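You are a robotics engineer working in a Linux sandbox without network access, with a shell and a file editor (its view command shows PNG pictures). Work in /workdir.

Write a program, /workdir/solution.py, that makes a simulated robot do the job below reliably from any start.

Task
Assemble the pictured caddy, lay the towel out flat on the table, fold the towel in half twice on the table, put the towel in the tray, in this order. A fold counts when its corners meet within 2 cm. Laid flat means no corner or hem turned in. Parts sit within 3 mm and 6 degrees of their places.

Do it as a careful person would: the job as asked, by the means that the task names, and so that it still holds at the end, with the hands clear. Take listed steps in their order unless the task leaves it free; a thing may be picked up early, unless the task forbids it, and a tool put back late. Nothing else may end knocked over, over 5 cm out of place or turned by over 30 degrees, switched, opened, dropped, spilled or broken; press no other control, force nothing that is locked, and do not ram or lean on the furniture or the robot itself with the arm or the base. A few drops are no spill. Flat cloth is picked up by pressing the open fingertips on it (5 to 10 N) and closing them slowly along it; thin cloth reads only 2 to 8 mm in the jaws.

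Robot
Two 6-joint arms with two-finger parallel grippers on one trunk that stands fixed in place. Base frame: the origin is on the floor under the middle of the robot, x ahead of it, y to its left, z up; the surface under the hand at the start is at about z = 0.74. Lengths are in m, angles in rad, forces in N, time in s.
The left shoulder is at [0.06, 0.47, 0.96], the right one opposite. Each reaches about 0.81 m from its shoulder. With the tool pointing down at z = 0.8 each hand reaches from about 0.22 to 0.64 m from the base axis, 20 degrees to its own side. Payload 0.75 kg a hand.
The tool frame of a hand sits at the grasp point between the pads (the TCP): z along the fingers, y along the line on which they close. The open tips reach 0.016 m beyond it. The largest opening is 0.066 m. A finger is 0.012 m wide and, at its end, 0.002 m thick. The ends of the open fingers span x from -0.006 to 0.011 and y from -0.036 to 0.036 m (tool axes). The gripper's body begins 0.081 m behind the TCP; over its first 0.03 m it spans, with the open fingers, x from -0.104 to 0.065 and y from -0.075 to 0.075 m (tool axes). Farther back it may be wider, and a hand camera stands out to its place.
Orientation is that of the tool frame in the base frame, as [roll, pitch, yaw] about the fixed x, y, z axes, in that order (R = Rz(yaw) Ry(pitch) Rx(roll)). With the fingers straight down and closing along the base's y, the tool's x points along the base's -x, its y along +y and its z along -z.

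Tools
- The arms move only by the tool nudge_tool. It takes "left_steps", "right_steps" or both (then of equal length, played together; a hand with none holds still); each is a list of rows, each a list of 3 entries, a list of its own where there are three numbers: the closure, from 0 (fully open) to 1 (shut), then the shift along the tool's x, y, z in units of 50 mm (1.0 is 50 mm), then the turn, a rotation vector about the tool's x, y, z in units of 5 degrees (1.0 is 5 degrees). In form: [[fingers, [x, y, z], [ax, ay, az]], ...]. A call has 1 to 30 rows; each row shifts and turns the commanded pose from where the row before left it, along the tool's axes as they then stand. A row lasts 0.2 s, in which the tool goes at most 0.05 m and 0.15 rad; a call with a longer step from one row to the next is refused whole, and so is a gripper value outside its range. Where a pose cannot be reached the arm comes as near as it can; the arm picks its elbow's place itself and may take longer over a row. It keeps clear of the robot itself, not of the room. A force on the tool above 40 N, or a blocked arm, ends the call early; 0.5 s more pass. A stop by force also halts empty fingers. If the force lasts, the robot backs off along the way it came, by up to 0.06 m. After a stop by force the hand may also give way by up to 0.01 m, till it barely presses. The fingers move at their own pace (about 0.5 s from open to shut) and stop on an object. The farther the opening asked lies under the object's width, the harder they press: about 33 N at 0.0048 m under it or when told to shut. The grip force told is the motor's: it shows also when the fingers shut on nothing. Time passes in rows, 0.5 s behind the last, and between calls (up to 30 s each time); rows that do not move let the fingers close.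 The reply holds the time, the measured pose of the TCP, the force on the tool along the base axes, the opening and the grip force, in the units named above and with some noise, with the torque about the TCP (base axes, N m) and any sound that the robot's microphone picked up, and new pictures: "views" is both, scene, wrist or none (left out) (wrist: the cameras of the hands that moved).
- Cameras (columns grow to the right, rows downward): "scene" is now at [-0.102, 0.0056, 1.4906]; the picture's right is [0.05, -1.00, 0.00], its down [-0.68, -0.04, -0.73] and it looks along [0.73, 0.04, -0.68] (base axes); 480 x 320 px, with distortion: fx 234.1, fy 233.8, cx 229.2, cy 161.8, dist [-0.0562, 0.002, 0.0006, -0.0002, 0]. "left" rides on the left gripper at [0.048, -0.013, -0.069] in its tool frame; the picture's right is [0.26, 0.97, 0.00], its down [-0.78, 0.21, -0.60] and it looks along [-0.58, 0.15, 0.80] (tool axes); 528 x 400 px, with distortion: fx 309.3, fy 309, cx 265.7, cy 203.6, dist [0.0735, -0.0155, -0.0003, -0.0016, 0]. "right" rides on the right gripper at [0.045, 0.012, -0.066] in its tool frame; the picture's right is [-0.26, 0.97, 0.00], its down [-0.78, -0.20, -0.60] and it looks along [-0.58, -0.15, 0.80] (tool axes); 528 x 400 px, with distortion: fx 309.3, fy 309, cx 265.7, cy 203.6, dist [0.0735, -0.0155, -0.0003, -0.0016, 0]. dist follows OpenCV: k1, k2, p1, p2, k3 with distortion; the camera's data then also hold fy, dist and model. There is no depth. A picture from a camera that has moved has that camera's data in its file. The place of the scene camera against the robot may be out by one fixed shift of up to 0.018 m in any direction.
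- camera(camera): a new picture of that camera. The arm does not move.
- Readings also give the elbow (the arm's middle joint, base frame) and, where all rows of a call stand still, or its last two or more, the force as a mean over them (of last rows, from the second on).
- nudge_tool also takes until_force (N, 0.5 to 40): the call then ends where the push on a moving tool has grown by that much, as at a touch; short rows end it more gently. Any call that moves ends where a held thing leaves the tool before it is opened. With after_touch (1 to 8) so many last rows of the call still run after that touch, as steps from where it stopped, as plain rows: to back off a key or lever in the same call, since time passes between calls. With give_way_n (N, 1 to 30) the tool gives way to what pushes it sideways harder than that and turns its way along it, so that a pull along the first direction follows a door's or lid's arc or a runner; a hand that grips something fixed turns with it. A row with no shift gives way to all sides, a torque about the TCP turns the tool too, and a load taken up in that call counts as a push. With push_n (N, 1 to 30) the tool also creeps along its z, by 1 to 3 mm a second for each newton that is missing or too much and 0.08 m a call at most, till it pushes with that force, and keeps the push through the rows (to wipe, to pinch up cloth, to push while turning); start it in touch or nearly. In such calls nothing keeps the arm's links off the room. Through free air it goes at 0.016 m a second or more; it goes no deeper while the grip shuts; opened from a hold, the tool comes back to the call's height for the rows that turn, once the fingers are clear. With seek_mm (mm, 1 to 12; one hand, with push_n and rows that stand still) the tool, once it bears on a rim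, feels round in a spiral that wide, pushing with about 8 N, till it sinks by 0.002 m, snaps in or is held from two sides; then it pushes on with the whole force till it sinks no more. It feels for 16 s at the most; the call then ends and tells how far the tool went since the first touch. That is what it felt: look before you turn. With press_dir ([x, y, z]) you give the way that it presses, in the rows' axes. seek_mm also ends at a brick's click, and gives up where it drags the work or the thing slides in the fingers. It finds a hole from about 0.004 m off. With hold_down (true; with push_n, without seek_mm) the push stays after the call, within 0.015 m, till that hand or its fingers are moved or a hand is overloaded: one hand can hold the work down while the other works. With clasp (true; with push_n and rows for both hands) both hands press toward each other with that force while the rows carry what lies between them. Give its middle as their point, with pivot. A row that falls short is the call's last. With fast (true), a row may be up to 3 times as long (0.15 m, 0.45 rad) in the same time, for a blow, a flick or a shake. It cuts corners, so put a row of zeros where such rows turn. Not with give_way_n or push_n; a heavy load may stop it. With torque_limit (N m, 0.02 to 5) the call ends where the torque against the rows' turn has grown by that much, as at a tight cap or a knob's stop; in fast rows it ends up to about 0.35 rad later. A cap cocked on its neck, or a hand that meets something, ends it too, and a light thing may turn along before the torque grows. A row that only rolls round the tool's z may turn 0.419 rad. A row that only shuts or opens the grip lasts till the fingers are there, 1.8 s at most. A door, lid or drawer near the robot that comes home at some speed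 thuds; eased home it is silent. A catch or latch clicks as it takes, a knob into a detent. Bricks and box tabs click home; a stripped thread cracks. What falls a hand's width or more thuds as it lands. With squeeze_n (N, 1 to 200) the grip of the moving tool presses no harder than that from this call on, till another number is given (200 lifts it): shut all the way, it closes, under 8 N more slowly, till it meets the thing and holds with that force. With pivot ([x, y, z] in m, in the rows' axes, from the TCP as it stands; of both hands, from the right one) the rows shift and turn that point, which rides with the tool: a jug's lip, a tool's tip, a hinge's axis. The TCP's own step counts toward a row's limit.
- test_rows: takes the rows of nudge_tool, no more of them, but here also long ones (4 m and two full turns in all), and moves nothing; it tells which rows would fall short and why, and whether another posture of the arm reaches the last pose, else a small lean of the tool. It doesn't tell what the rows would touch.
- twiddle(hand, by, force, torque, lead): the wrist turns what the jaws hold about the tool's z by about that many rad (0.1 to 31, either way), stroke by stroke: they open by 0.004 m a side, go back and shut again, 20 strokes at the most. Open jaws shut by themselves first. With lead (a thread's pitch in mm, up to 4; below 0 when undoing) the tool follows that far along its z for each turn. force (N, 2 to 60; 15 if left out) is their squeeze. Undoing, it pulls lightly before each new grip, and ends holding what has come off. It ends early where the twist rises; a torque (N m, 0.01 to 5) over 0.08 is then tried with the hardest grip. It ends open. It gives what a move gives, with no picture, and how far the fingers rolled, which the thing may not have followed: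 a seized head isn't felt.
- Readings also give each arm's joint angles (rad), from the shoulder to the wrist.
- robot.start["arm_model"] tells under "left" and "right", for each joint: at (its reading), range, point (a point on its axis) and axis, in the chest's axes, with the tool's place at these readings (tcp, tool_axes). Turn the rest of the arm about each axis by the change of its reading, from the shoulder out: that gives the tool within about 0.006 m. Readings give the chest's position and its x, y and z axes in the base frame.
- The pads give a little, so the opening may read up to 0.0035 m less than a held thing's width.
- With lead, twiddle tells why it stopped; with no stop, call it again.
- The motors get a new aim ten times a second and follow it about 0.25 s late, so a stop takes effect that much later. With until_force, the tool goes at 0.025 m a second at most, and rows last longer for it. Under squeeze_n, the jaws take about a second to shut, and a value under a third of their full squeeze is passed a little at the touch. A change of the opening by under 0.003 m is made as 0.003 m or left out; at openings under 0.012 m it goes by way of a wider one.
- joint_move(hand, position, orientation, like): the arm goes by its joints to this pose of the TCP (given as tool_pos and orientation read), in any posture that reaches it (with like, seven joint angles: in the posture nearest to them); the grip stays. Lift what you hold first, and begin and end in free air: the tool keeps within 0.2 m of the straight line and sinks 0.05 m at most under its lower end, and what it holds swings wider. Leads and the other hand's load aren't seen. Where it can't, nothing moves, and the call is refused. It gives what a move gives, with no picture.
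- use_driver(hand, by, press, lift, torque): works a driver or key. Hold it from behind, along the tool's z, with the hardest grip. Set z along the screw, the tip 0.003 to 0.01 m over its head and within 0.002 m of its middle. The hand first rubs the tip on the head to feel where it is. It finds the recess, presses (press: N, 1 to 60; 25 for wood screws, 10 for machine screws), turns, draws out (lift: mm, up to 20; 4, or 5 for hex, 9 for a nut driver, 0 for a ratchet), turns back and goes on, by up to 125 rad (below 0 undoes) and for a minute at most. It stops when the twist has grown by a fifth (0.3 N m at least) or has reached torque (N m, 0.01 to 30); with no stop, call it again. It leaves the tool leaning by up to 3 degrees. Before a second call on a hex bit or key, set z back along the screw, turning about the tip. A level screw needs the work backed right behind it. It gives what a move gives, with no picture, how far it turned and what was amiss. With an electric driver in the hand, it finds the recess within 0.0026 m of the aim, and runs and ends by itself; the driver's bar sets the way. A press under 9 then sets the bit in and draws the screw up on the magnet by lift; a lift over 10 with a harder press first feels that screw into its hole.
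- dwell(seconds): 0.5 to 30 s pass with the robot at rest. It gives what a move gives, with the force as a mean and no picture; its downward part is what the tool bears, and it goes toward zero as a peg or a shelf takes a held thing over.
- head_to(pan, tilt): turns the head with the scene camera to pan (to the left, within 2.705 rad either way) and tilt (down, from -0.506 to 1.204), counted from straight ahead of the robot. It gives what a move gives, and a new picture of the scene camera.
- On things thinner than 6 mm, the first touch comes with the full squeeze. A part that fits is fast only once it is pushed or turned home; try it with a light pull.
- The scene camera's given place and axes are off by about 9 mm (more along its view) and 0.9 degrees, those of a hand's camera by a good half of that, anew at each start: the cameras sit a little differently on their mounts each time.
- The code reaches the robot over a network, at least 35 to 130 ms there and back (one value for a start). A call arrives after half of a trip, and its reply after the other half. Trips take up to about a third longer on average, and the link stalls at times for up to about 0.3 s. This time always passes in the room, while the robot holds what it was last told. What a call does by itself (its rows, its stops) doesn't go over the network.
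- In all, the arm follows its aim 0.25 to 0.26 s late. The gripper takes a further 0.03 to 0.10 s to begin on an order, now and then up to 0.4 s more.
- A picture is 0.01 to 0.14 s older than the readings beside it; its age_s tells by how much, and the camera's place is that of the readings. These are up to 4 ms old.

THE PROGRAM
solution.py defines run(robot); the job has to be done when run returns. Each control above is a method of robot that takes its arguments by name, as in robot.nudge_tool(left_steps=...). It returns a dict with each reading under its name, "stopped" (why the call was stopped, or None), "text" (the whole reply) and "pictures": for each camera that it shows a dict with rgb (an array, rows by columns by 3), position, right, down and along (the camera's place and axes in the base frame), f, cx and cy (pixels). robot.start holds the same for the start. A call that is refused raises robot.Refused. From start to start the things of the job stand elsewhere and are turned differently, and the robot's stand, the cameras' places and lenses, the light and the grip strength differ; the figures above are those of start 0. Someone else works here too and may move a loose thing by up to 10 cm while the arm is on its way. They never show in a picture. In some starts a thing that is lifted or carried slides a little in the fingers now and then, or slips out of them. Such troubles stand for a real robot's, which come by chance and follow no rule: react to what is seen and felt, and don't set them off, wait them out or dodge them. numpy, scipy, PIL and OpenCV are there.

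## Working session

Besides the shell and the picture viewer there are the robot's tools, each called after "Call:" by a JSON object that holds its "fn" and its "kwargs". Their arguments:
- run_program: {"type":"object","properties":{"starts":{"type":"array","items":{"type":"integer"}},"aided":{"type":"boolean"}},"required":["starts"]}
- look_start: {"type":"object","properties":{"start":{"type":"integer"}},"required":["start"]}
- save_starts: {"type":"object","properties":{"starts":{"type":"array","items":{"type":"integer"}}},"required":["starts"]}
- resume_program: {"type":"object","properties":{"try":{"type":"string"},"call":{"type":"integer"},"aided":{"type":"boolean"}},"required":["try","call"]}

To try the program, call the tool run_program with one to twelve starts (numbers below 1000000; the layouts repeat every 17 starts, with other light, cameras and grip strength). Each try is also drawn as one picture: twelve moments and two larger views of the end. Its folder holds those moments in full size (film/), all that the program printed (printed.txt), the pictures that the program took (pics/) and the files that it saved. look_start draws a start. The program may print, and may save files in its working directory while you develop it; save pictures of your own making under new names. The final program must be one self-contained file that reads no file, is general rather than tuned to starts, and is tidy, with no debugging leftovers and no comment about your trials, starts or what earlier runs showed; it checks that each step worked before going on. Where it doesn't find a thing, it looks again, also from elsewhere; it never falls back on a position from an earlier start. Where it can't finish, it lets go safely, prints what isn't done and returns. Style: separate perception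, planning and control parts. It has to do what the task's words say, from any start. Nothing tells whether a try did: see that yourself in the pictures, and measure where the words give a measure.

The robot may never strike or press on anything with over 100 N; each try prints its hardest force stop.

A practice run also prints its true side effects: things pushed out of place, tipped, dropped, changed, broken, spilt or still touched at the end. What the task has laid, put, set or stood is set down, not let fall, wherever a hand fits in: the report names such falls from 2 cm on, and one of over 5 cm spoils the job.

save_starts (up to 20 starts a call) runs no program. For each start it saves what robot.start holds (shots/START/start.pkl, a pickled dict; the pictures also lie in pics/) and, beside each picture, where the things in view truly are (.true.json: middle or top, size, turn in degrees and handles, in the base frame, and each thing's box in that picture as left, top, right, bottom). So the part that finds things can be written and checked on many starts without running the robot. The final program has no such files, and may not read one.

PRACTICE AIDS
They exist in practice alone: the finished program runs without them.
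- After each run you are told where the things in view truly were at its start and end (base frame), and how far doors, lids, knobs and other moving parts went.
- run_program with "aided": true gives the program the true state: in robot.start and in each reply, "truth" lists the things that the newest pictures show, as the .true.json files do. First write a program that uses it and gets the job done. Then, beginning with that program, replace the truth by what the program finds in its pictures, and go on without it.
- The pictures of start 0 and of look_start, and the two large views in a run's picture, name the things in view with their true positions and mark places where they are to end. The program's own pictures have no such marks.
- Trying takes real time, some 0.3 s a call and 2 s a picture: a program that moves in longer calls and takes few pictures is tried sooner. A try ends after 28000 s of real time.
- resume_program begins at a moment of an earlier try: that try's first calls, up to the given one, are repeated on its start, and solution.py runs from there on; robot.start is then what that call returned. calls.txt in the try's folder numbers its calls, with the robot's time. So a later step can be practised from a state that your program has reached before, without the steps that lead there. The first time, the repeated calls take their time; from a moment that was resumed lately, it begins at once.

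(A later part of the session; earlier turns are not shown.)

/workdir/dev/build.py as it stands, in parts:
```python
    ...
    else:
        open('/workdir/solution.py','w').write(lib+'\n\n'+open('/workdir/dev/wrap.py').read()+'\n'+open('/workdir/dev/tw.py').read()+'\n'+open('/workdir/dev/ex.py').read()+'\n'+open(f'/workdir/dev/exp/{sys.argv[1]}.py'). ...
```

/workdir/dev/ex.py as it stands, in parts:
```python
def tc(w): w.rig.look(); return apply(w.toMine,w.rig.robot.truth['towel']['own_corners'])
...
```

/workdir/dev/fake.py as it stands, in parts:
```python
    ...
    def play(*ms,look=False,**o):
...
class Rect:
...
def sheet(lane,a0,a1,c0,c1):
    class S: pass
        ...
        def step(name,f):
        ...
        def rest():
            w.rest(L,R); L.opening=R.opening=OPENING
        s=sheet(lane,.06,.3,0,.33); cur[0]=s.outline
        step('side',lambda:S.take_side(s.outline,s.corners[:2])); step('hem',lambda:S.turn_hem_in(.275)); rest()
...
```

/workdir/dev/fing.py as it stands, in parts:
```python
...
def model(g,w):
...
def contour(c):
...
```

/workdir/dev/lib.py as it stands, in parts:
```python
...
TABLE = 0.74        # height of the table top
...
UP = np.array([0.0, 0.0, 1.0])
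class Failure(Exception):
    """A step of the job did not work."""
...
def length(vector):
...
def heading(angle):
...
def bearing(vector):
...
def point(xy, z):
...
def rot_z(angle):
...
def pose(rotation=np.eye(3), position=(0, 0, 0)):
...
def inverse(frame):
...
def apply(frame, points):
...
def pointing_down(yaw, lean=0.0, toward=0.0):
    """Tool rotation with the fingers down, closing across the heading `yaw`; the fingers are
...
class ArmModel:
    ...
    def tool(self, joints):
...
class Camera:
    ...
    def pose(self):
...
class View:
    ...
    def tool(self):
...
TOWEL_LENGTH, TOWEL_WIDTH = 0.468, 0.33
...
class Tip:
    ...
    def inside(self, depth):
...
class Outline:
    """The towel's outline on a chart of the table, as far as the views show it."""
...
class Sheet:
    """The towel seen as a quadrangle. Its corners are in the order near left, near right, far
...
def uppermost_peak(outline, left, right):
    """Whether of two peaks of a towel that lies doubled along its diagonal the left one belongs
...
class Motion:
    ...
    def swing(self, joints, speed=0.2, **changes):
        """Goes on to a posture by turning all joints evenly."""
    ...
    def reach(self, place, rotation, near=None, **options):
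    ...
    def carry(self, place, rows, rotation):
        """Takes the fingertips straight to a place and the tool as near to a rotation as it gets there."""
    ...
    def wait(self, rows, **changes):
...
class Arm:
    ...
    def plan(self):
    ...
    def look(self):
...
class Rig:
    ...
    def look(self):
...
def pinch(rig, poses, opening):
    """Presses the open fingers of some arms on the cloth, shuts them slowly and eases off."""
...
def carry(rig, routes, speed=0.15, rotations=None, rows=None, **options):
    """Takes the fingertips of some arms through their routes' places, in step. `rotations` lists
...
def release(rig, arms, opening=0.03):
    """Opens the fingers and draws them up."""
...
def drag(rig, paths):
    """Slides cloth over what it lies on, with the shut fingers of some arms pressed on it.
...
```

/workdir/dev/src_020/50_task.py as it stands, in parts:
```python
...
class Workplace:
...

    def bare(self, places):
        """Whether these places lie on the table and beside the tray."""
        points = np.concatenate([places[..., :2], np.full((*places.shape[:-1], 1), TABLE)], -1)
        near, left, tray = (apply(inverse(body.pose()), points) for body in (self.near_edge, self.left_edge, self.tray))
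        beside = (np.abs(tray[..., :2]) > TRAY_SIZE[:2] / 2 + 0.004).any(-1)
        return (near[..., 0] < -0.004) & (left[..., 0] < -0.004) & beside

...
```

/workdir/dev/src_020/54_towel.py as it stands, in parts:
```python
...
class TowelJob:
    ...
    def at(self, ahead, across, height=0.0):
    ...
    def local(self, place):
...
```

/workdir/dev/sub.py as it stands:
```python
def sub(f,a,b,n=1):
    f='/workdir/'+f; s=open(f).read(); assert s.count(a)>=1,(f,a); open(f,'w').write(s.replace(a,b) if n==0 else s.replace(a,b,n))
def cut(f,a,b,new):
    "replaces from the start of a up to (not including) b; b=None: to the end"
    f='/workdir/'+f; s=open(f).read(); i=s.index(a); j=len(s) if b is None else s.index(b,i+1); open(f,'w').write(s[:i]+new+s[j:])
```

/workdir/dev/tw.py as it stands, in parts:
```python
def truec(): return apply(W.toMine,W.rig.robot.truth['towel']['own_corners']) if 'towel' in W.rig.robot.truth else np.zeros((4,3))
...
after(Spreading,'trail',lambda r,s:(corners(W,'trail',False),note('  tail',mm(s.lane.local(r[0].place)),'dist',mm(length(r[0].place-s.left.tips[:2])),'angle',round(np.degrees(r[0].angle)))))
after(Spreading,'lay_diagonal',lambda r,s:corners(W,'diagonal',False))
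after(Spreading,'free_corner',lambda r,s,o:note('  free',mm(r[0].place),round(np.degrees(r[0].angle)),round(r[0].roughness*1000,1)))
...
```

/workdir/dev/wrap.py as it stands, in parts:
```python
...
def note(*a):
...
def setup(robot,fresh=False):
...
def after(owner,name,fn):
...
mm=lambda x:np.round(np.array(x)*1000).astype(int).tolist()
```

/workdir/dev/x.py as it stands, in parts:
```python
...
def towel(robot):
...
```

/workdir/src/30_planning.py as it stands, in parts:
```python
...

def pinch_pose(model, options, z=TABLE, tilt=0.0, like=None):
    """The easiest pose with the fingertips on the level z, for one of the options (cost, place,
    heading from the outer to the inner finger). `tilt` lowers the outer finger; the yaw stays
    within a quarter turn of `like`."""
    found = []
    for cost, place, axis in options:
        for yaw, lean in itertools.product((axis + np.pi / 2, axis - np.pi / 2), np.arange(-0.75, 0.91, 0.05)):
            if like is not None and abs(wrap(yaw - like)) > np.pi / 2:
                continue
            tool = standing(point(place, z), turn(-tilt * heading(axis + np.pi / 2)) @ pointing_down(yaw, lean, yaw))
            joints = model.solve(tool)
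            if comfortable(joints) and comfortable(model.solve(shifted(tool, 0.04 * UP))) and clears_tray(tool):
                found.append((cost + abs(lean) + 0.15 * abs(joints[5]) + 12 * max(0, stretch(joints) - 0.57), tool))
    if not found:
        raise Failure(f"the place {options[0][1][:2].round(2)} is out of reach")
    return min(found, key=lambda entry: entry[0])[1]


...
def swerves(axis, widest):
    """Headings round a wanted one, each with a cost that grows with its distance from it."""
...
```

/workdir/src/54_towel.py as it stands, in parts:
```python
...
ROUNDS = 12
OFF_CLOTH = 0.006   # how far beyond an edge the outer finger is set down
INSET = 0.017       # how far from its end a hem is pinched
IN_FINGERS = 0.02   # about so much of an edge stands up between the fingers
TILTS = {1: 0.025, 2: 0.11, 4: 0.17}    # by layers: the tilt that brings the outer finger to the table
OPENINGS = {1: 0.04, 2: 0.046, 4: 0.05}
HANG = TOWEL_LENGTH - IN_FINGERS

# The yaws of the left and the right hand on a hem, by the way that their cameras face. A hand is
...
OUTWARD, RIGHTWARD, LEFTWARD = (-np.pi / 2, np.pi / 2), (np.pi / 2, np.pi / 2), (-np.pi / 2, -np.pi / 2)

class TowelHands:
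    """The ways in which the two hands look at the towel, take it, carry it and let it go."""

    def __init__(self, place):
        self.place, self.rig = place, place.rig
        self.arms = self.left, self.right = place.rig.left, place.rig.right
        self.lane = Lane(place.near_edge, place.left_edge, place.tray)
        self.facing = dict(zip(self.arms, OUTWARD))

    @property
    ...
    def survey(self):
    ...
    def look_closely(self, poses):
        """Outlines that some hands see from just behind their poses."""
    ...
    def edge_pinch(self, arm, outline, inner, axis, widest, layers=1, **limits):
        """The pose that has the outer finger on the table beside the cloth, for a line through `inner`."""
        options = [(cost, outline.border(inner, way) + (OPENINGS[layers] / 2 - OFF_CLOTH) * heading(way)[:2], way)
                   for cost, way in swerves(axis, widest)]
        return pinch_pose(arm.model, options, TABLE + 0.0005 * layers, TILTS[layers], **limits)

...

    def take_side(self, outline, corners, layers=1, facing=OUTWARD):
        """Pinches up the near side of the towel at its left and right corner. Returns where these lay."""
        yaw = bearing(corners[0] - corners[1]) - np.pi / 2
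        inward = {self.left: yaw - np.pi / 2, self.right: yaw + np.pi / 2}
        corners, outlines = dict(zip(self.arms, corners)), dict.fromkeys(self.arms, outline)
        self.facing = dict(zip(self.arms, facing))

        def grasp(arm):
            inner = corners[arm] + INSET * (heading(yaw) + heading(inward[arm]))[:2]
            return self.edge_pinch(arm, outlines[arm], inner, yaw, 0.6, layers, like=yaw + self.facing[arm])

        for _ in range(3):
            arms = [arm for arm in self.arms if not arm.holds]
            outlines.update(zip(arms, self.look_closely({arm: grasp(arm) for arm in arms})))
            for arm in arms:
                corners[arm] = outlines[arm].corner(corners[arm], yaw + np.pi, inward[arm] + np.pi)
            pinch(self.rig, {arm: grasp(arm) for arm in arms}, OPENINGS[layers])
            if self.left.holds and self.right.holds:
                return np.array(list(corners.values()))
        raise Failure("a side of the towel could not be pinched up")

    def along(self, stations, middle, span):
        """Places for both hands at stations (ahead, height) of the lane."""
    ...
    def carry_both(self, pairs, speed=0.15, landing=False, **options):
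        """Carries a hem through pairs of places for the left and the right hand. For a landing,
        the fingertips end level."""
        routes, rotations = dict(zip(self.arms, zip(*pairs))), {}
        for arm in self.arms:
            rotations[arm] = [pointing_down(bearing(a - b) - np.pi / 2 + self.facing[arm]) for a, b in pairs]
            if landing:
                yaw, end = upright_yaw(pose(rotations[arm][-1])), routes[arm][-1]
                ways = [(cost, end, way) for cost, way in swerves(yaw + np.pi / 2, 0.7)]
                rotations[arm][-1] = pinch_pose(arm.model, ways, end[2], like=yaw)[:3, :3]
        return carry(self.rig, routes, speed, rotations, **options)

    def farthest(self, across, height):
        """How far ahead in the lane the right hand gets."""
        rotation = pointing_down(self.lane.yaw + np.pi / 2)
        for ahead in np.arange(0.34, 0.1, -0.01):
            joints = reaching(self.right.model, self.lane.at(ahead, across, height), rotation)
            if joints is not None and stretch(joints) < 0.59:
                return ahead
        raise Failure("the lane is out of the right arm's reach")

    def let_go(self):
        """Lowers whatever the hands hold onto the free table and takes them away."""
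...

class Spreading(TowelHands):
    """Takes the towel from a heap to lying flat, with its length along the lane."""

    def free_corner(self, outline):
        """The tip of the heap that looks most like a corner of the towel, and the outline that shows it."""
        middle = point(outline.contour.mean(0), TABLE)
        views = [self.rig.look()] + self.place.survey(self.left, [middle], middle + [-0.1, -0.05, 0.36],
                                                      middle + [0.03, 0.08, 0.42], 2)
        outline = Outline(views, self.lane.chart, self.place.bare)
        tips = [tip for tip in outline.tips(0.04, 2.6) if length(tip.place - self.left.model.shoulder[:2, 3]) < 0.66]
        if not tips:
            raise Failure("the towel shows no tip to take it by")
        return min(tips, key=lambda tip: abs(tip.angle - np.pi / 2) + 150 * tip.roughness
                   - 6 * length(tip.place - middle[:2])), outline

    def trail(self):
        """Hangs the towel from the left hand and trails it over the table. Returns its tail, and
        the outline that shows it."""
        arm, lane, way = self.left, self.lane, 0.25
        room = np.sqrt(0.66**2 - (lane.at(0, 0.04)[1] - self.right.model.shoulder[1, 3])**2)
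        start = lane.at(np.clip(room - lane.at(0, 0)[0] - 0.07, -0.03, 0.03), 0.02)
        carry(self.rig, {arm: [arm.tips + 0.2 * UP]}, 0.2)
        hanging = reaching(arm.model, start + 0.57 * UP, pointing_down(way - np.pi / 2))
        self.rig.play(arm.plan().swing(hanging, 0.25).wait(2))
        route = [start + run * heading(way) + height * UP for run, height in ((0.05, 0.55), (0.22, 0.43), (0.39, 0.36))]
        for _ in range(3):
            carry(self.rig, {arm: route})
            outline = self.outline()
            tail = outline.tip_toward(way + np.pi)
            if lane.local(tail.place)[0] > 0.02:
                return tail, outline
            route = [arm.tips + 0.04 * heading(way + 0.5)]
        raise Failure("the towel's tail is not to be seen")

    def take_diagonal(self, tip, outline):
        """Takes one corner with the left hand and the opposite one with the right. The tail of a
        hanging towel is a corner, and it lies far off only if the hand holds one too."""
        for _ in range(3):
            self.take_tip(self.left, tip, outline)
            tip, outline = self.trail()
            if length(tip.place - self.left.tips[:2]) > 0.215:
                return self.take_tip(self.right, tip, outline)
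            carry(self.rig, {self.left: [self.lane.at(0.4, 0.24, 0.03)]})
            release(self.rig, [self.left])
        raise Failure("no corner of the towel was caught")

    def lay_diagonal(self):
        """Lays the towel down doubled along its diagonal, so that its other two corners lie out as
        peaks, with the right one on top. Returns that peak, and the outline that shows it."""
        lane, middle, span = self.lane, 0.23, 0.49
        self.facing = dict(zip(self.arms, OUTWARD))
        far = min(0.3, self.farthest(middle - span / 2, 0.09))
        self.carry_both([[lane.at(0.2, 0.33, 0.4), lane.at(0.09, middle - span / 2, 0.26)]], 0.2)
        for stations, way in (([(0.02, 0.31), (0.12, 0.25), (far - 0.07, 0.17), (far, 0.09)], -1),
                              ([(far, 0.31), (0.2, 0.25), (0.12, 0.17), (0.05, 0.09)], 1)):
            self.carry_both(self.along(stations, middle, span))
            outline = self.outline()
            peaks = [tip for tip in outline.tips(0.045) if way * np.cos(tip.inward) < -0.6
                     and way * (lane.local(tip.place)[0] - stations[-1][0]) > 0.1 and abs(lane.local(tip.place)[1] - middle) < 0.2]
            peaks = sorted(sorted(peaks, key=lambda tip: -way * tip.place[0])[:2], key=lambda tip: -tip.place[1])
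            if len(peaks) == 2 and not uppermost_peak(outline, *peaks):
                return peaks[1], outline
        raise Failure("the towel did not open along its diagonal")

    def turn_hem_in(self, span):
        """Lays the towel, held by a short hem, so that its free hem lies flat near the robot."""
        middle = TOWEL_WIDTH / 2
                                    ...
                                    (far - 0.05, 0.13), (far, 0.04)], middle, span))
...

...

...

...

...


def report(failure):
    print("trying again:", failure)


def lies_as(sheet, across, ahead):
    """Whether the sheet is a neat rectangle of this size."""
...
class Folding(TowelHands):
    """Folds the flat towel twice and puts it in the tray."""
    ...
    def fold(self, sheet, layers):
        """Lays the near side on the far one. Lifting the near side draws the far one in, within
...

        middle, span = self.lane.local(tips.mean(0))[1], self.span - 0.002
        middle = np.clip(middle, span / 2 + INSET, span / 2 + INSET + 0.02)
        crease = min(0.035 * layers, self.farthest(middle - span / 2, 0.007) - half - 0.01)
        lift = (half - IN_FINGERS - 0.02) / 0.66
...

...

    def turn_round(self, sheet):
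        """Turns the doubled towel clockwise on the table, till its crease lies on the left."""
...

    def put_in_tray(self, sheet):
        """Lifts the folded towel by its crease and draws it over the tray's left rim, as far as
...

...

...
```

```bash
cd /workdir/dev; python - <<'EOF'
from sub import *
P='src/30_planning.py'
sub(P,'like=None):','like=None, least_lean=-0.75):')
sub(P,'np.arange(-0.75, 0.91, 0.05)','np.arange(least_lean, 0.91, 0.05)')
sub(P,'''        raise Failure(f"the place {options[0][1][:2].round(2)} is out of reach")''','''        raise Failure("a place on the towel is out of reach")''')
sub('src/50_task.py','''    def bare(self, places):
        """Whether these places lie on the table and beside the tray."""''','''    def bare(self, places, margin=0.004):
        """Whether these places lie on the table, and by a margin beside the tray."""''')
sub('src/50_task.py','TRAY_SIZE[:2] / 2 + 0.004).any','TRAY_SIZE[:2] / 2 + margin).any')
T='src/54_towel.py'
sub(T,'HANG = TOWEL_LENGTH - IN_FINGERS\n','HANG = TOWEL_WIDTH - IN_FINGERS\n')
cut(T,'class TowelHands:','class TowelHands:' if 0 else '    """The ways in which','''def apart(span):
    """How far the right hand leans away from the left one if their fingers are this near to each other."""
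    return float(np.clip(10 * (0.195 - span), 0, 0.55))


class TowelHands:
''')
cut(T,'        options = [(cost, outline.border','    def take_side','''        options = []
        for cost, way in swerves(axis, widest):
            fingers = outline.border(inner, way) + np.outer([-OFF_CLOTH, OPENINGS[layers] - OFF_CLOTH], heading(way)[:2])
            if self.place.bare(fingers, 0.018).all():
                options.append((cost, fingers.mean(0), way))
        return pinch_pose(arm.model, options, TABLE + 0.0005 * layers, TILTS[layers], **limits)

    def tip_pinch(self, arm, tip, outline):
        return self.edge_pinch(arm, outline, tip.inside(0.024), tip.inward, 1.5)

    def can_take(self, arm, tip, outline):
        with contextlib.suppress(Failure):
            return self.tip_pinch(arm, tip, outline) is not None
        return False

    def take_tip(self, arm, tip, outline):
        """Pinches up a tip of the towel."""
        for _ in range(3):
            outline, = self.look_closely({arm: self.tip_pinch(arm, tip, outline)})
            tip = outline.tip_toward(tip.inward + np.pi, tip.place, 0.05)
            pinch(self.rig, {arm: self.tip_pinch(arm, tip, outline)}, OPENINGS[1])
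            if arm.holds:
                return
        raise Failure("a tip of the towel could not be pinched up")

''')
sub(T,'''        self.facing = dict(zip(self.arms, facing))

        def grasp''','''        self.facing = dict(zip(self.arms, facing))
        leans = {self.left: -0.75, self.right: apart(length(corners[self.left] - corners[self.right]) - 2 * INSET) or -0.75}

        def grasp''')
sub(T,'like=yaw + self.facing[arm])','like=yaw + self.facing[arm], least_lean=leans[arm])')
cut(T,'        routes, rotations = dict(zip(self.arms, zip(*pairs))), {}','    def farthest','''        routes, rotations = dict(zip(self.arms, zip(*pairs))), {}
        for arm in self.arms:
            yaws = [bearing(a - b) - np.pi / 2 + self.facing[arm] for a, b in pairs]
            lean = apart(self.span) * (arm is self.right)
            rotations[arm] = [pointing_down(yaw, lean, yaw) for yaw in yaws]
            if landing:
                end = routes[arm][-1]
                ways = [(cost, end, way) for cost, way in swerves(yaws[-1] + np.pi / 2, 0.7)]
                rotations[arm][-1] = pinch_pose(arm.model, ways, end[2], like=yaws[-1], least_lean=lean or -0.75)[:3, :3]
        return carry(self.rig, routes, speed, rotations, **options)

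''')
cut(T,'class Spreading','def report','''class Spreading(TowelHands):
    """Takes the towel from a heap to lying flat, with a long hem near the robot."""

    def free_corner(self, outline):
        """The tip of the heap that looks most like a corner of the towel, and the outline that shows it."""
        middle = point(outline.contour.mean(0), TABLE)
        views = [self.rig.look()] + self.place.survey(self.left, [middle], middle + [-0.1, -0.05, 0.36],
                                                      middle + [0.03, 0.08, 0.42], 2)
        outline = Outline(views, self.lane.chart, self.place.bare)
        tips = sorted(outline.tips(0.04, 2.6), key=lambda tip: abs(tip.angle - np.pi / 2) + 150 * tip.roughness
                      - 6 * length(tip.place - middle[:2]))
        for tip in tips:
            if self.can_take(self.left, tip, outline):
                return tip, outline
        raise Failure("the towel shows no tip to take it by")

    def trail(self):
        """Hangs the towel from the left hand and trails it over the table, till its tail lies where
        the right hand can take it. Returns the tail, and the outline that shows it."""
        arm, lane, way = self.left, self.lane, heading(0.25)
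        start, run = lane.at(-0.01, 0.03), 0.37
        for _ in range(4):
            carry(self.rig, {arm: [arm.tips + 0.12 * UP]}, 0.2, {arm: [arm.tool[:3, :3]]})
            hanging = arm.plan().reach(start + 0.57 * UP, pointing_down(bearing(way) - np.pi / 2))
            self.rig.play(arm.plan().swing(hanging, 0.25).wait(2))
            carry(self.rig, {arm: [start + ahead * way + height * UP for ahead, height in ((0.05, 0.55), (0.21, 0.43), (run, 0.36))]})
            outline = self.outline()
            tail = outline.tip_toward(bearing(-way))
            if self.hangs_short(tail) or self.can_take(self.right, tail, outline):
                return tail, outline
            miss = [0.08, 0.05] - lane.local(tail.place)
            start, run = start + np.clip(miss[1], -0.04, 0.06) * heading(lane.yaw + np.pi / 2), run + np.clip(miss[0], -0.04, 0.06)
        raise Failure("the towel's tail did not come within reach")

    def hangs_short(self, tail):
        """The tail of a hanging towel is a corner, and it lies far off only if the hand holds one too."""
        return length(tail.place - self.left.tips[:2]) < 0.22

    def take_diagonal(self, tip, outline):
        """Takes one corner with the left hand and the opposite one with the right."""
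        for _ in range(3):
            self.take_tip(self.left, tip, outline)
            tip, outline = self.trail()
            if not self.hangs_short(tip):
                return self.take_tip(self.right, tip, outline)
            carry(self.rig, {self.left: [self.lane.at(0.4, 0.24, 0.03)]})
            release(self.rig, [self.left])
        raise Failure("no corner of the towel was caught")

    def lay_diagonal(self):
        """Lays the towel down doubled along its diagonal, so that its other two corners lie out as
        peaks. Returns the peak of the upper layer, and the outline that shows it."""
        lane, middle, span = self.lane, 0.18, 0.49
        far = min(0.28, self.farthest(middle - span / 2, 0.09) - 0.03)
        self.facing = dict(zip(self.arms, OUTWARD))
        self.carry_both([[lane.at(0.2, 0.33, 0.4), lane.at(0.06, -0.02, 0.26)]], 0.2)
        self.carry_both(self.along([(0.0, 0.31), (0.1, 0.25), (far - 0.07, 0.17), (far, 0.09)], middle, span))
        outline = self.outline()
        peaks = [tip for tip in outline.tips(0.045) if np.cos(tip.inward) > 0.5
                 and (np.abs(lane.local(tip.place) - [0.0, middle]) < [far - 0.1, 0.2]).all()]
        peaks = sorted(sorted(peaks, key=lambda tip: tip.place[0])[:2], key=lambda tip: -tip.place[1])
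        if not peaks:
            raise Failure("the towel did not open along its diagonal")
        return peaks[0 if len(peaks) == 1 or uppermost_peak(outline, *peaks) else 1], outline

    def take_long_hem(self, peak, outline):
        """The hand that is nearer to the peak lets go and takes it. Returns how far the hands may then part."""
        arm, other = sorted(self.arms, key=lambda arm: length(arm.tips[:2] - peak.place))
        ahead, across = self.lane.local(arm.tips)
        carry(self.rig, {arm: [self.lane.at(ahead - 0.04, np.clip(across, 0.0, 0.41), 0.03)]})
        release(self.rig, [arm])
        self.take_tip(arm, peak, outline)
        return min(0.42, length(arm.tips - other.tips) + 0.02)

    def turn_hem_in(self, span):
        """Lays the towel, held by a long hem, so that its free hem lies near the robot."""
        middle = TOWEL_LENGTH / 2
        far = min(0.26, self.farthest(middle - span / 2, 0.05))
        above = self.along([(0.12, HANG + 0.06)], middle, span)[0]
        self.carry_both([[point(arm.tips + 0.3 * (place - arm.tips), TABLE + 0.17) for arm, place in zip(self.arms, above)],
                         above] + self.along([(0.04, HANG + 0.06)], middle, span), 0.2)
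        self.carry_both(self.along([(0.05, HANG + 0.01), (0.13, 0.25), (far, 0.14), (far, 0.05)], middle, span))
        release(self.rig, self.arms)

    def fling_flat(self, span):
        """Swings the hanging towel out, lands its free hem far away and draws it flat toward the robot."""
        middle, height = TOWEL_LENGTH / 2, HANG + 0.035
        far = min(0.33, self.farthest(middle - span / 2, height))
        self.carry_both(self.along([(0.11, 0.16), (far - 0.19, height)], middle, span), 0.2)
        self.carry_both(self.along([(far - 0.19, height), (far, height), (far, height - 0.01), (far - 0.04, 0.27), (0.19, 0.15)],
                                   middle, span), rows=(4, 2, 1, 1, 3), fast=True)
        self.carry_both(self.along([(0.08, 0.035), (0.055, 0.005)], middle, span), 0.12, landing=True)
        release(self.rig, self.arms)

    def lay_flat(self):
        """Works on the towel till it lies flat; returns its sheet."""
        relaid = 0
        for _ in range(ROUNDS):
            try:
                outline = self.survey()
                if lies_as(sheet := Sheet(outline), TOWEL_LENGTH, TOWEL_WIDTH):
                    return sheet
                corners = np.array([outline.tip_toward(self.lane.yaw + side * 2.4).place for side in (1, -1)])
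                hem = length(corners[0] - corners[1])
                if outline.area < 0.45 * TOWEL_LENGTH * TOWEL_WIDTH or not 0.37 < hem < 0.5 or relaid == 4:
                    relaid = 0
                    self.take_diagonal(*self.free_corner(outline))
                    self.turn_hem_in(self.take_long_hem(*self.lay_diagonal()))
                    continue
                relaid += 1
                self.take_side(outline, corners)
                if hem > TOWEL_LENGTH - 0.03:
                    self.fling_flat(self.span - 0.003)
                else:
                    self.turn_hem_in(self.span)
            except Failure as failure:
                report(failure)
                self.let_go()
        raise Failure("the towel could not be laid flat")


''')
sub(T,'crease = min(0.035 * layers, self','crease = min(0.035, self')
sub(T,'''        middle = np.clip(middle, span / 2 + INSET, span / 2 + INSET + 0.02)
''','')
cut(T,'    def turn_round','    def put_in_tray','''    def turn_round(self, sheet, spots, angle, goal):
        """Turns the towel on the table by a quarter turn, with the hands pressed on two spots of it
        (counted from its middle). The right hand goes straight to its goal."""
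        start = point(sheet.corners.mean(0), TABLE) + rot_z(sheet.yaw) @ point(spots[1], 0)
        lever = point(np.subtract(*spots), 0)
        paths = {arm: [] for arm in self.arms}
        for share in np.linspace(0, 1, 25):
            right = start + share * (goal - start) + 0.004 * UP
            left = right + rot_z(sheet.yaw + share * (self.lane.yaw + angle - sheet.yaw)) @ lever
            near = length(lever) < 0.2
            for arm, place, rotation in ((self.left, left, pointing_down(1.3 if near else -0.6)),
                                         (self.right, right, pointing_down(1.3, 0.5 * near, 1.3))):
                paths[arm].append(arm.model.tool(arm.plan().reach(place, rotation, relaxed=0.58)))
        drag(self.rig, paths)

    def turn_strip(self, sheet):
        across = max(0.01, -self.lane.frame[1, 3])
        self.turn_round(sheet, ([0.0, 0.075], [0.035, -0.19]), -np.pi / 2, self.lane.at(0.085, across + 0.047))

    def turn_packet(self, sheet):
        across = max(0.01, -self.lane.frame[1, 3])
        self.turn_round(sheet, ([0.09, 0.0], [-0.09, 0.0]), np.pi / 2, self.lane.at(0.135, across + 0.035))

''')
cut('dev/fake.py',"        s=sheet(lane,.06,.3,0,.33)",None,'''        def tip(a,c,inward):
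            class T: pass
            t=T(); t.place=lane.at(a,c)[:2]; t.inward=inward; t.inside=lambda d:t.place+d*heading(inward)[:2]; return t
        class Any:
            def border(s,inner,inward): return inner[:2]-.02*heading(inward)[:2]
            def tip_toward(s,o,near=None,*a): return tip(*lane.local(near),o+np.pi) if near is not None else tip(.08,.05,.25)
            def tips(s,*a): return [tip(.07,.1,0)]
        cur[0]=Any(); Spreading.outline=lambda s:cur[0]
        step('diag',lambda:S.take_diagonal(tip(.28,.42,-1.6),cur[0])); step('lay',S.lay_diagonal); step('D',lambda:S.take_long_hem(tip(.07,.1,0),cur[0])); step('hem',lambda:S.turn_hem_in(.4)); rest()
        S.take_diagonal(tip(.28,.42,-1.6),cur[0]); S.lay_diagonal(); step('B',lambda:S.take_long_hem(tip(.07,.27,0),cur[0])); step('hem',lambda:S.turn_hem_in(.4)); rest()
        s=sheet(lane,.06,.3,0,.468); cur[0]=s.outline
        step('side',lambda:S.take_side(s.outline,s.corners[:2])); step('fling',lambda:S.fling_flat(.43)); rest()
        s=sheet(lane,.035,.365,0,.468); cur[0]=s.outline; step('fold1',lambda:F.fold(s,1)); rest()
        s=sheet(lane,.035,.2,0,.468); step('turn',lambda:F.turn_strip(s)); rest()
        c=max(.01,-lane.frame[1,3])
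        s=sheet(lane,.04,.508,c,c+.165); cur[0]=s.outline; step('fold2',lambda:F.fold(s,2)); rest()
        s=sheet(lane,.02,.25,c,c+.165); step('turn2',lambda:F.turn_packet(s)); rest()
        s=sheet(lane,.055,.22,c+.01,c+.24); cur[0]=s.outline; step('tray',lambda:F.put_in_tray(s)); print('     in tray',[apply(inverse(w.tray.pose()),a.tips).round(3) for a in (L,R)]); rest()
''')
EOF
python build.py; time python fake.py 0 | head -30;  python fake.py 1 3 4 5 8 16| grep -E "==|FAIL|jump|fold|Error|line"
```

```text
== 0 lane [ 0.241 -0.006] 0.49 tray [ 0.469 -0.197] -6
   diag ok 28 [([0.348, 0.122], 41), ([0.097, 0.054], 6)]
   lay ok 36 [([0.28, 0.425], 0), ([0.28, -0.065], 9)]
   D ok 47 [([0.28, 0.425], 0), ([0.088, 0.1], 17)]
   hem ok 57 [([0.26, 0.434], 0), ([0.26, 0.034], 25)]
   B ok 109 [([0.088, 0.27], 1), ([0.28, -0.065], 9)]
   hem ok 118 [([0.26, 0.434], 0), ([0.26, 0.034], 25)]
   side ok 133 [([0.075, 0.451], 1), ([0.074, 0.017], 1)]
   fling ok 144 [([0.055, 0.449], 0), ([0.055, 0.019], 0)]
   fold1 ok 169 [([0.197, 0.45], 0), ([0.198, 0.018], 14)]
   turn ok 190 [([0.35, 0.092], 22), ([0.085, 0.057], 2)]
   fold2 ok 217 [([0.264, 0.157], 0), ([0.264, 0.028], 37)]
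   turn2 ok 237 [([0.135, 0.225], 0), ([0.135, 0.045], 29)]
   tray ok 263 [([0.11, -0.195], 45), ([0.303, -0.216], 0)]
     in tray [array([-0.117, -0.017,  0.082]), array([ 0.077, -0.017,  0.082])]
== 1 lane [0.294 0.035] 0.502 tray [ 0.541 -0.144] 13
   fold1 ok 172 [([0.198, 0.45], 0), ([0.198, 0.018], 40)]
   fold2 ok 220 [([0.244, 0.157], 0), ([0.244, 0.028], 46)]
== 3 lane [0.247 0.1  ] 0.488 tray [ 0.471 -0.082] -16
   D FAIL a place on the towel is out of reach
   fold1 ok 164 [([0.198, 0.45], 0), ([0.198, 0.018], 43)]
   fold2 ok 212 [([0.214, 0.157], 0), ([0.215, 0.028], 46)]
== 4 lane [0.244 0.083] 0.498 tray [ 0.429 -0.083] 7
   fold1 ok 171 [([0.198, 0.45], 0), ([0.197, 0.018], 43)]
   fold2 ok 219 [([0.235, 0.157], 0), ([0.234, 0.028], 46)]
== 5 lane [ 0.295 -0.05 ] 0.49 tray [ 0.544 -0.252] -10
   fold1 ok 171 [([0.197, 0.45], 0), ([0.198, 0.018], 20)]
   fold2 ok 219 [([0.264, 0.197], 9), ([0.264, 0.068], 43)]
== 8 lane [0.251 0.034] 0.507 tray [ 0.481 -0.138] 10
   fold1 ok 171 [([0.198, 0.45], 0), ([0.198, 0.018], 29)]
   fold2 ok 219 [([0.264, 0.157], 0), ([0.263, 0.028], 46)]
== 16 lane [ 0.295 -0.056] 0.49 tray [ 0.497 -0.269] -7
   fold1 ok 171 [([0.198, 0.45], 0), ([0.197, 0.018], 17)]
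   fold2 ok 219 [([0.264, 0.203], 11), ([0.264, 0.074], 43)]
real	0m3.576s
user	0m3.519s
sys	0m0.205s
```

```bash
cd /workdir/dev; python - <<'EOF'
from sub import *
T='src/54_towel.py'
cut(T,'    def lay_diagonal','    def turn_hem_in','''    def lay_diagonal(self, middle):
        """Lays the towel down doubled along its diagonal, so that its other two corners lie out as
        peaks. Returns the peak of the upper layer, and the outline that shows it."""
        lane, span = self.lane, 0.49
        far = min(0.28, self.farthest(middle - span / 2, 0.09) - 0.03)
        self.carry_both(self.along([(0.12, 0.3), (0.0, 0.31), (0.1, 0.25), (far - 0.07, 0.17), (far, 0.09)], middle, span))
        outline = self.outline()
        peaks = [tip for tip in outline.tips(0.045) if np.cos(tip.inward) > 0.5
                 and (np.abs(lane.local(tip.place) - [0.0, middle]) < [far - 0.1, 0.2]).all()]
        peaks = sorted(sorted(peaks, key=lambda tip: tip.place[0])[:2], key=lambda tip: -tip.place[1])
        if not peaks:
            raise Failure("the towel did not open along its diagonal")
        return peaks[0 if len(peaks) == 1 or uppermost_peak(outline, *peaks) else 1], outline

    def take_long_hem(self):
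        """From the diagonal to a long hem: the hand that is nearer to the upper peak lets go and
        takes that. Returns how far the hands may then part."""
        self.facing = dict(zip(self.arms, OUTWARD))
        self.carry_both([[self.lane.at(0.2, 0.33, 0.4), self.lane.at(0.06, -0.02, 0.26)]], 0.2)
        middle = np.clip(0.25 - self.lane.frame[1, 3], 0.15, 0.2)
        for shift in (0.0, 0.04):
            peak, outline = self.lay_diagonal(middle - shift)
            arm, other = sorted(self.arms, key=lambda arm: length(arm.tips[:2] - peak.place))
            if self.can_take(arm, peak, outline):
                ahead, across = self.lane.local(arm.tips)
                carry(self.rig, {arm: [self.lane.at(ahead - 0.04, np.clip(across, 0.0, 0.41), 0.03)]})
                release(self.rig, [arm])
                self.take_tip(arm, peak, outline)
                return min(0.42, length(arm.tips - other.tips) + 0.02)
        raise Failure("the towel's upper peak did not come within reach")

''')
sub(T,'self.take_long_hem(*self.lay_diagonal())','self.take_long_hem()')
sub('dev/tw.py',"lambda r,s:corners(W,'diagonal',False)","lambda r,s,m:(corners(W,'diagonal',False),note('  peak',mm(r[0].place),round(np.degrees(r[0].angle))))")
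open('/workdir/dev/tw.py','a').write("""
after(Spreading,'take_long_hem',lambda r,s:note('  span',mm(r)))
""")
open('/workdir/dev/exp/w3.py','w').write('''ROUNDS=6
def _noted(s,*v):
    c=truec(); out=[]
    for a in s.arms:
        k=np.linalg.norm(c-a.tips,axis=1).argmin(); out.append(mm(c[k]-a.tips))
    note('  standing/insets/moved #',s.rig.robot.n,[mm(x) for x in v],'true',out,mm(c[:,:2]))
Folding.noted=_noted
_fc=Folding.far_corners
def far_corners(s,views,guesses):
    c=tc(W); lying=c[c[:,2]<TABLE+.035]; tr=np.array([lying[np.linalg.norm(lying-g,axis=1).argmin(),:2] for g in guesses])
    try: r=_fc(s,views,guesses); note('  far #',s.rig.robot.n,'err',mm(r-tr),'guess err',mm(np.array(guesses)[:,:2]-tr))
    except Failure as f: note('  far #',s.rig.robot.n,f,'guess err',mm(np.array(guesses)[:,:2]-tr)); r=tr
    return tr if len(lying)==2 and s.span>.3 else r
Folding.far_corners=far_corners
@guarded
def run(robot):
    rig,w=setup(robot); S=Spreading(w); F=Folding(w); note('lane',mm(S.lane.frame[:2,3]))
    sheet=S.lay_flat(); note('FLAT')
    F.fold(sheet,1); sheet=Sheet(F.survey()); note('HALF')
    F.turn_strip(sheet); sheet=Sheet(F.survey()); note('TURNED')
    F.fold(sheet,2); sheet=Sheet(F.survey()); note('QUARTER')
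    F.turn_packet(sheet); sheet=Sheet(F.survey()); note('TURNED2')
    F.put_in_tray(sheet); w.rest(rig.left,rig.right); corners(w,'tray')
''')
sub('dev/fake.py',"step('lay',S.lay_diagonal); step('D',lambda:S.take_long_hem(tip(.07,.1,0),cur[0]))","step('D',S.take_long_hem)")
sub('dev/fake.py',"S.lay_diagonal(); step('B',lambda:S.take_long_hem(tip(.07,.27,0),cur[0]))","Any.tips=lambda s,*a:[tip(.07,.27,0)]; step('B',S.take_long_hem)")
sub('dev/fake.py',"[tip(.07,.1,0)]","[tip(.07,.07,0)]")
EOF
python build.py w3; python fake.py 1 3 4 5 | grep -E "==|FAIL|jump|Error|line"
```

```text
== 1 lane [0.294 0.035] 0.502 tray [ 0.541 -0.144] 13
== 3 lane [0.247 0.1  ] 0.488 tray [ 0.471 -0.082] -16
== 4 lane [0.244 0.083] 0.498 tray [ 0.429 -0.083] 7
== 5 lane [ 0.295 -0.05 ] 0.49 tray [ 0.544 -0.252] -10
```

Call:
{"fn": "run_program", "kwargs": {"starts": [0,1,2,3,4,5,8,16], "aided": true}}

```text
start 0: the program ran to its end; ended at 296 s after 104 calls; force stops 0; side effects: none; picture: runs/026_start0/film.png
truly, at the start (base frame, m): sink caddy middle [0.32, -0.445, 0.751], turned -92.0 degrees; soap grid middle [0.445, -0.431, 0.758], turned -84.0 degrees; brush cup middle [0.457, -0.567, 0.773], turned 96.0 degrees; olive soap middle [0.575, -0.41, 0.76], turned -93.0 degrees; pot brush middle [0.642, -0.639, 0.756], turned 52.0 degrees; towel middle [0.507, 0.237, 0.761], its own corners [[0.552, 0.225, 0.741], [0.433, 0.115, 0.752], [0.53, 0.194, 0.797], [0.53, 0.418, 0.741]], 25% lying open; table top [0.645, -0.41, 0.74], turned 90.0 degrees; towel tray top [0.474, -0.194, 0.744], turned -96.0 degrees; tray middle [0.474, -0.194, 0.754], turned -96.0 degrees; yellow soap board middle [0.496, -0.469, 0.744], turned -84.0 degrees
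truly, at the end (base frame, m): sink caddy middle [0.32, -0.445, 0.751], turned -92.0 degrees; soap grid middle [0.445, -0.431, 0.758], turned -84.0 degrees; brush cup middle [0.457, -0.567, 0.773], turned 96.0 degrees; olive soap middle [0.575, -0.41, 0.76], turned -93.0 degrees; pot brush middle [0.642, -0.639, 0.756], turned 52.0 degrees; towel middle [0.417, 0.191, 0.749], its own corners [[0.431, 0.485, 0.744], [0.47, 0.176, 0.765], [0.432, -0.068, 0.752], [0.322, 0.078, 0.741]], 37% lying open; table top [0.645, -0.41, 0.74], turned 90.0 degrees; towel tray top [0.474, -0.194, 0.744], turned -96.0 degrees
EXC Failure('the towel could not be laid flat')

start 1: the program ran to its end; ended at 441 s after 171 calls; force stops 0; side effects: tea towel is still touched; picture: runs/026_start1/film.png
truly, at the start (base frame, m): sink caddy middle [0.382, -0.482, 0.751], turned 73.0 degrees; soap grid middle [0.548, -0.432, 0.758], turned -6.0 degrees; brush cup middle [0.506, -0.5, 0.773], turned -93.0 degrees; olive soap middle [0.642, -0.377, 0.76], turned 99.0 degrees; pot brush middle [0.578, -0.516, 0.79], turned 177.0 degrees; towel middle [0.515, 0.301, 0.762], its own corners [[0.542, 0.238, 0.745], [0.424, 0.237, 0.741], [0.56, 0.283, 0.781], [0.676, 0.394, 0.741]], 25% lying open; table top [0.695, -0.36, 0.74], turned 90.0 degrees; towel tray top [0.542, -0.145, 0.744], turned -77.0 degrees; tray middle [0.542, -0.145, 0.754], turned -77.0 degrees; yellow soap board middle [0.556, -0.445, 0.744], turned -93.0 degrees
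truly, at the end (base frame, m): sink caddy middle [0.382, -0.482, 0.751], turned 73.0 degrees; towel middle [0.444, 0.139, 0.758], its own corners [[0.457, 0.048, 0.83], [0.46, 0.139, 0.743], [0.611, 0.074, 0.751], [0.615, 0.081, 0.741]], 32% lying open; towel tray top [0.542, -0.145, 0.744], turned -77.0 degrees; tray middle [0.542, -0.145, 0.754], turned -77.0 degrees
EXC Failure('a place on the towel is out of reach')

start 2: the program ran to its end; ended at 625 s after 241 calls; force stops 0; side effects: none; picture: runs/026_start2/film.png
truly, at the start (base frame, m): sink caddy middle [0.326, -0.555, 0.751], turned 109.0 degrees; soap grid middle [0.405, -0.396, 0.754], turned 16.0 degrees; brush cup middle [0.578, -0.541, 0.773], turned -121.0 degrees; olive soap middle [0.581, -0.392, 0.76], turned -74.0 degrees; pot brush middle [0.642, -0.472, 0.776], turned -90.0 degrees; towel middle [0.513, 0.254, 0.763], its own corners [[0.561, 0.186, 0.749], [0.472, 0.136, 0.742], [0.566, 0.244, 0.769], [0.57, 0.442, 0.741]], 24% lying open; table top [0.645, -0.41, 0.74], turned 90.0 degrees; towel tray top [0.425, -0.187, 0.744], turned -89.0 degrees; tray middle [0.425, -0.187, 0.754], turned -89.0 degrees; yellow soap board middle [0.505, -0.465, 0.744], turned -90.0 degrees
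truly, at the end (base frame, m): sink caddy middle [0.326, -0.555, 0.751], turned 109.0 degrees; brush cup middle [0.578, -0.541, 0.773], turned -121.0 degrees; olive soap middle [0.581, -0.392, 0.76], turned -74.0 degrees; pot brush middle [0.642, -0.472, 0.776], turned -90.0 degrees; towel middle [0.432, 0.207, 0.743], its own corners [[0.289, 0.456, 0.75], [0.601, 0.41, 0.741], [0.555, -0.045, 0.741], [0.324, 0.028, 0.742]], 93% lying open; table top [0.645, -0.41, 0.74], turned 90.0 degrees; towel tray top [0.425, -0.187, 0.744], turned -89.0 degrees; tray middle [0.425, -0.187, 0.754], turned -89.0 degrees
EXC Failure('the towel could not be laid flat')

start 3: the program ran to its end; ended at 282 s after 99 calls; force stops 0; side effects: none; picture: runs/026_start3/film.png
truly, at the start (base frame, m): sink caddy middle [0.319, -0.424, 0.751], turned -62.0 degrees; soap grid middle [0.44, -0.306, 0.758], turned 89.0 degrees; brush cup middle [0.454, -0.474, 0.77], turned -71.0 degrees; olive soap middle [0.566, -0.333, 0.76], turned -179.0 degrees; pot brush middle [0.552, -0.405, 0.79], turned 113.0 degrees; towel middle [0.513, 0.357, 0.765], its own corners [[0.578, 0.318, 0.742], [0.455, 0.25, 0.769], [0.497, 0.309, 0.809], [0.583, 0.545, 0.741]], 24% lying open; table top [0.645, -0.31, 0.74], turned 90.0 degrees; towel tray top [0.469, -0.088, 0.744], turned -106.0 degrees; tray middle [0.469, -0.088, 0.754], turned -106.0 degrees; yellow soap board middle [0.505, -0.365, 0.744], turned -90.0 degrees
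truly, at the end (base frame, m): sink caddy middle [0.319, -0.424, 0.751], turned -62.0 degrees; soap grid middle [0.44, -0.306, 0.758], turned 89.0 degrees; brush cup middle [0.454, -0.474, 0.77], turned -71.0 degrees; olive soap middle [0.566, -0.333, 0.76], turned -179.0 degrees; pot brush middle [0.552, -0.405, 0.79], turned 113.0 degrees; towel middle [0.423, 0.313, 0.749], its own corners [[0.404, 0.468, 0.765], [0.336, 0.439, 0.741], [0.426, 0.059, 0.741], [0.333, 0.203, 0.741]], 37% lying open; table top [0.645, -0.31, 0.74], turned 90.0 degrees; towel tray top [0.469, -0.094, 0.744], turned -105.0 degrees
EXC Failure('the towel could not be laid flat')

start 4: the program ran to its end; ended at 367 s after 132 calls; force stops 0; side effects: none; picture: runs/026_start4/film.png
truly, at the start (base frame, m): sink caddy middle [0.333, -0.363, 0.751], turned 102.0 degrees; soap grid middle [0.458, -0.322, 0.758], turned -90.0 degrees; brush cup middle [0.45, -0.456, 0.773], turned -23.0 degrees; olive soap middle [0.586, -0.308, 0.76], turned -123.0 degrees; pot brush middle [0.528, -0.546, 0.756], turned -11.0 degrees; towel middle [0.501, 0.383, 0.759], its own corners [[0.552, 0.311, 0.741], [0.409, 0.309, 0.741], [0.432, 0.451, 0.741], [0.635, 0.516, 0.741]], 30% lying open; table top [0.645, -0.31, 0.74], turned 90.0 degrees; towel tray top [0.431, -0.082, 0.744], turned -83.0 degrees; tray middle [0.431, -0.082, 0.754], turned -83.0 degrees
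truly, at the end (base frame, m): sink caddy middle [0.333, -0.363, 0.751], turned 102.0 degrees; soap grid middle [0.458, -0.322, 0.758], turned -90.0 degrees; brush cup middle [0.45, -0.456, 0.773], turned -23.0 degrees; olive soap middle [0.586, -0.308, 0.76], turned -123.0 degrees; pot brush middle [0.528, -0.546, 0.756], turned -11.0 degrees; towel middle [0.448, 0.304, 0.754], its own corners [[0.37, 0.425, 0.741], [0.416, 0.211, 0.741], [0.419, 0.288, 0.751], [0.545, 0.352, 0.778]], 27% lying open; table top [0.645, -0.31, 0.74], turned 90.0 degrees; towel tray top [0.431, -0.082, 0.744], turned -83.0 degrees
EXC Failure('the towel could not be laid flat')

start 5: the program ran to its end; ended at 374 s after 136 calls; force stops 0; side effects: none; picture: runs/026_start5/film.png
truly, at the start (base frame, m): sink caddy middle [0.362, -0.569, 0.751], turned -94.0 degrees; soap grid middle [0.485, -0.484, 0.758], turned 105.0 degrees; brush cup middle [0.55, -0.6, 0.773], turned 82.0 degrees; olive soap middle [0.629, -0.461, 0.76], turned -120.0 degrees; pot brush middle [0.632, -0.548, 0.79], turned 50.0 degrees; towel middle [0.499, 0.232, 0.764], its own corners [[0.541, 0.146, 0.744], [0.433, 0.125, 0.773], [0.521, 0.174, 0.797], [0.569, 0.411, 0.741]], 23% lying open; table top [0.695, -0.46, 0.74], turned 90.0 degrees; towel tray top [0.54, -0.256, 0.744], turned -100.0 degrees
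truly, at the end (base frame, m): sink caddy middle [0.362, -0.569, 0.751], turned -94.0 degrees; soap grid middle [0.485, -0.484, 0.758], turned 105.0 degrees; brush cup middle [0.55, -0.6, 0.773], turned 82.0 degrees; olive soap middle [0.629, -0.461, 0.76], turned -120.0 degrees; pot brush middle [0.632, -0.548, 0.79], turned 50.0 degrees; towel middle [0.474, 0.13, 0.75], its own corners [[0.502, 0.386, 0.749], [0.391, 0.27, 0.745], [0.432, -0.11, 0.754], [0.455, -0.035, 0.744]], 35% lying open; table top [0.695, -0.46, 0.74], turned 90.0 degrees; towel tray top [0.54, -0.256, 0.744], turned -100.0 degrees
EXC Failure('the towel could not be laid flat')

start 8: the program ran to its end; ended at 300 s after 121 calls; force stops 0; side effects: tea towel is still touched; picture: runs/026_start8/film.png
truly, at the start (base frame, m): sink caddy middle [0.325, -0.493, 0.751], turned -61.0 degrees; soap grid middle [0.505, -0.4, 0.758], turned -91.0 degrees; brush cup middle [0.461, -0.481, 0.773], turned -91.0 degrees; olive soap middle [0.598, -0.413, 0.76], turned -176.0 degrees; pot brush middle [0.555, -0.483, 0.79], turned -91.0 degrees; towel middle [0.501, 0.326, 0.759], its own corners [[0.527, 0.235, 0.741], [0.399, 0.288, 0.774], [0.463, 0.361, 0.747], [0.683, 0.432, 0.741]], 28% lying open; table top [0.645, -0.36, 0.74], turned 90.0 degrees; towel tray top [0.476, -0.14, 0.744], turned -80.0 degrees; tray middle [0.476, -0.14, 0.754], turned -80.0 degrees; yellow soap board middle [0.509, -0.424, 0.744], turned -91.0 degrees
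truly, at the end (base frame, m): sink caddy middle [0.325, -0.493, 0.751], turned -61.0 degrees; soap grid middle [0.505, -0.4, 0.758], turned -91.0 degrees; brush cup middle [0.461, -0.481, 0.773], turned -91.0 degrees; towel middle [0.398, 0.126, 0.756], its own corners [[0.406, 0.048, 0.838], [0.407, 0.038, 0.832], [0.561, 0.065, 0.741], [0.551, 0.066, 0.743]], 31% lying open; towel tray top [0.476, -0.14, 0.744], turned -80.0 degrees; tray middle [0.476, -0.14, 0.754], turned -80.0 degrees
EXC Failure('a place on the towel is out of reach')

start 16: the program ran to its end; ended at 538 s after 181 calls; force stops 0; side effects: none; picture: runs/026_start16/film.png
truly, at the start (base frame, m): sink caddy middle [0.383, -0.537, 0.751], turned -97.0 degrees; soap grid middle [0.535, -0.481, 0.758], turned 36.0 degrees; brush cup middle [0.552, -0.614, 0.773], turned 35.0 degrees; olive soap middle [0.654, -0.515, 0.759], turned -35.0 degrees; pot brush middle [0.64, -0.608, 0.79], turned -25.0 degrees; towel middle [0.478, 0.214, 0.762], its own corners [[0.519, 0.147, 0.741], [0.429, 0.088, 0.747], [0.497, 0.245, 0.784], [0.517, 0.39, 0.741]], 24% lying open; table top [0.695, -0.46, 0.74], turned 90.0 degrees; towel tray top [0.498, -0.268, 0.744], turned -97.0 degrees; tray middle [0.498, -0.268, 0.754], turned -97.0 degrees; yellow soap board middle [0.56, -0.532, 0.744], turned -84.0 degrees
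truly, at the end (base frame, m): sink caddy middle [0.383, -0.537, 0.751], turned -97.0 degrees; soap grid middle [0.535, -0.481, 0.758], turned 36.0 degrees; brush cup middle [0.552, -0.614, 0.773], turned 35.0 degrees; olive soap middle [0.654, -0.515, 0.759], turned -35.0 degrees; pot brush middle [0.64, -0.608, 0.79], turned -25.0 degrees; towel middle [0.554, 0.204, 0.752], its own corners [[0.591, -0.048, 0.741], [0.533, 0.132, 0.741], [0.47, 0.431, 0.753], [0.54, 0.397, 0.743]], 29% lying open; table top [0.695, -0.46, 0.74], turned 90.0 degrees; towel tray top [0.498, -0.268, 0.744], turned -97.0 degrees
EXC Failure('the towel could not be laid flat')
```

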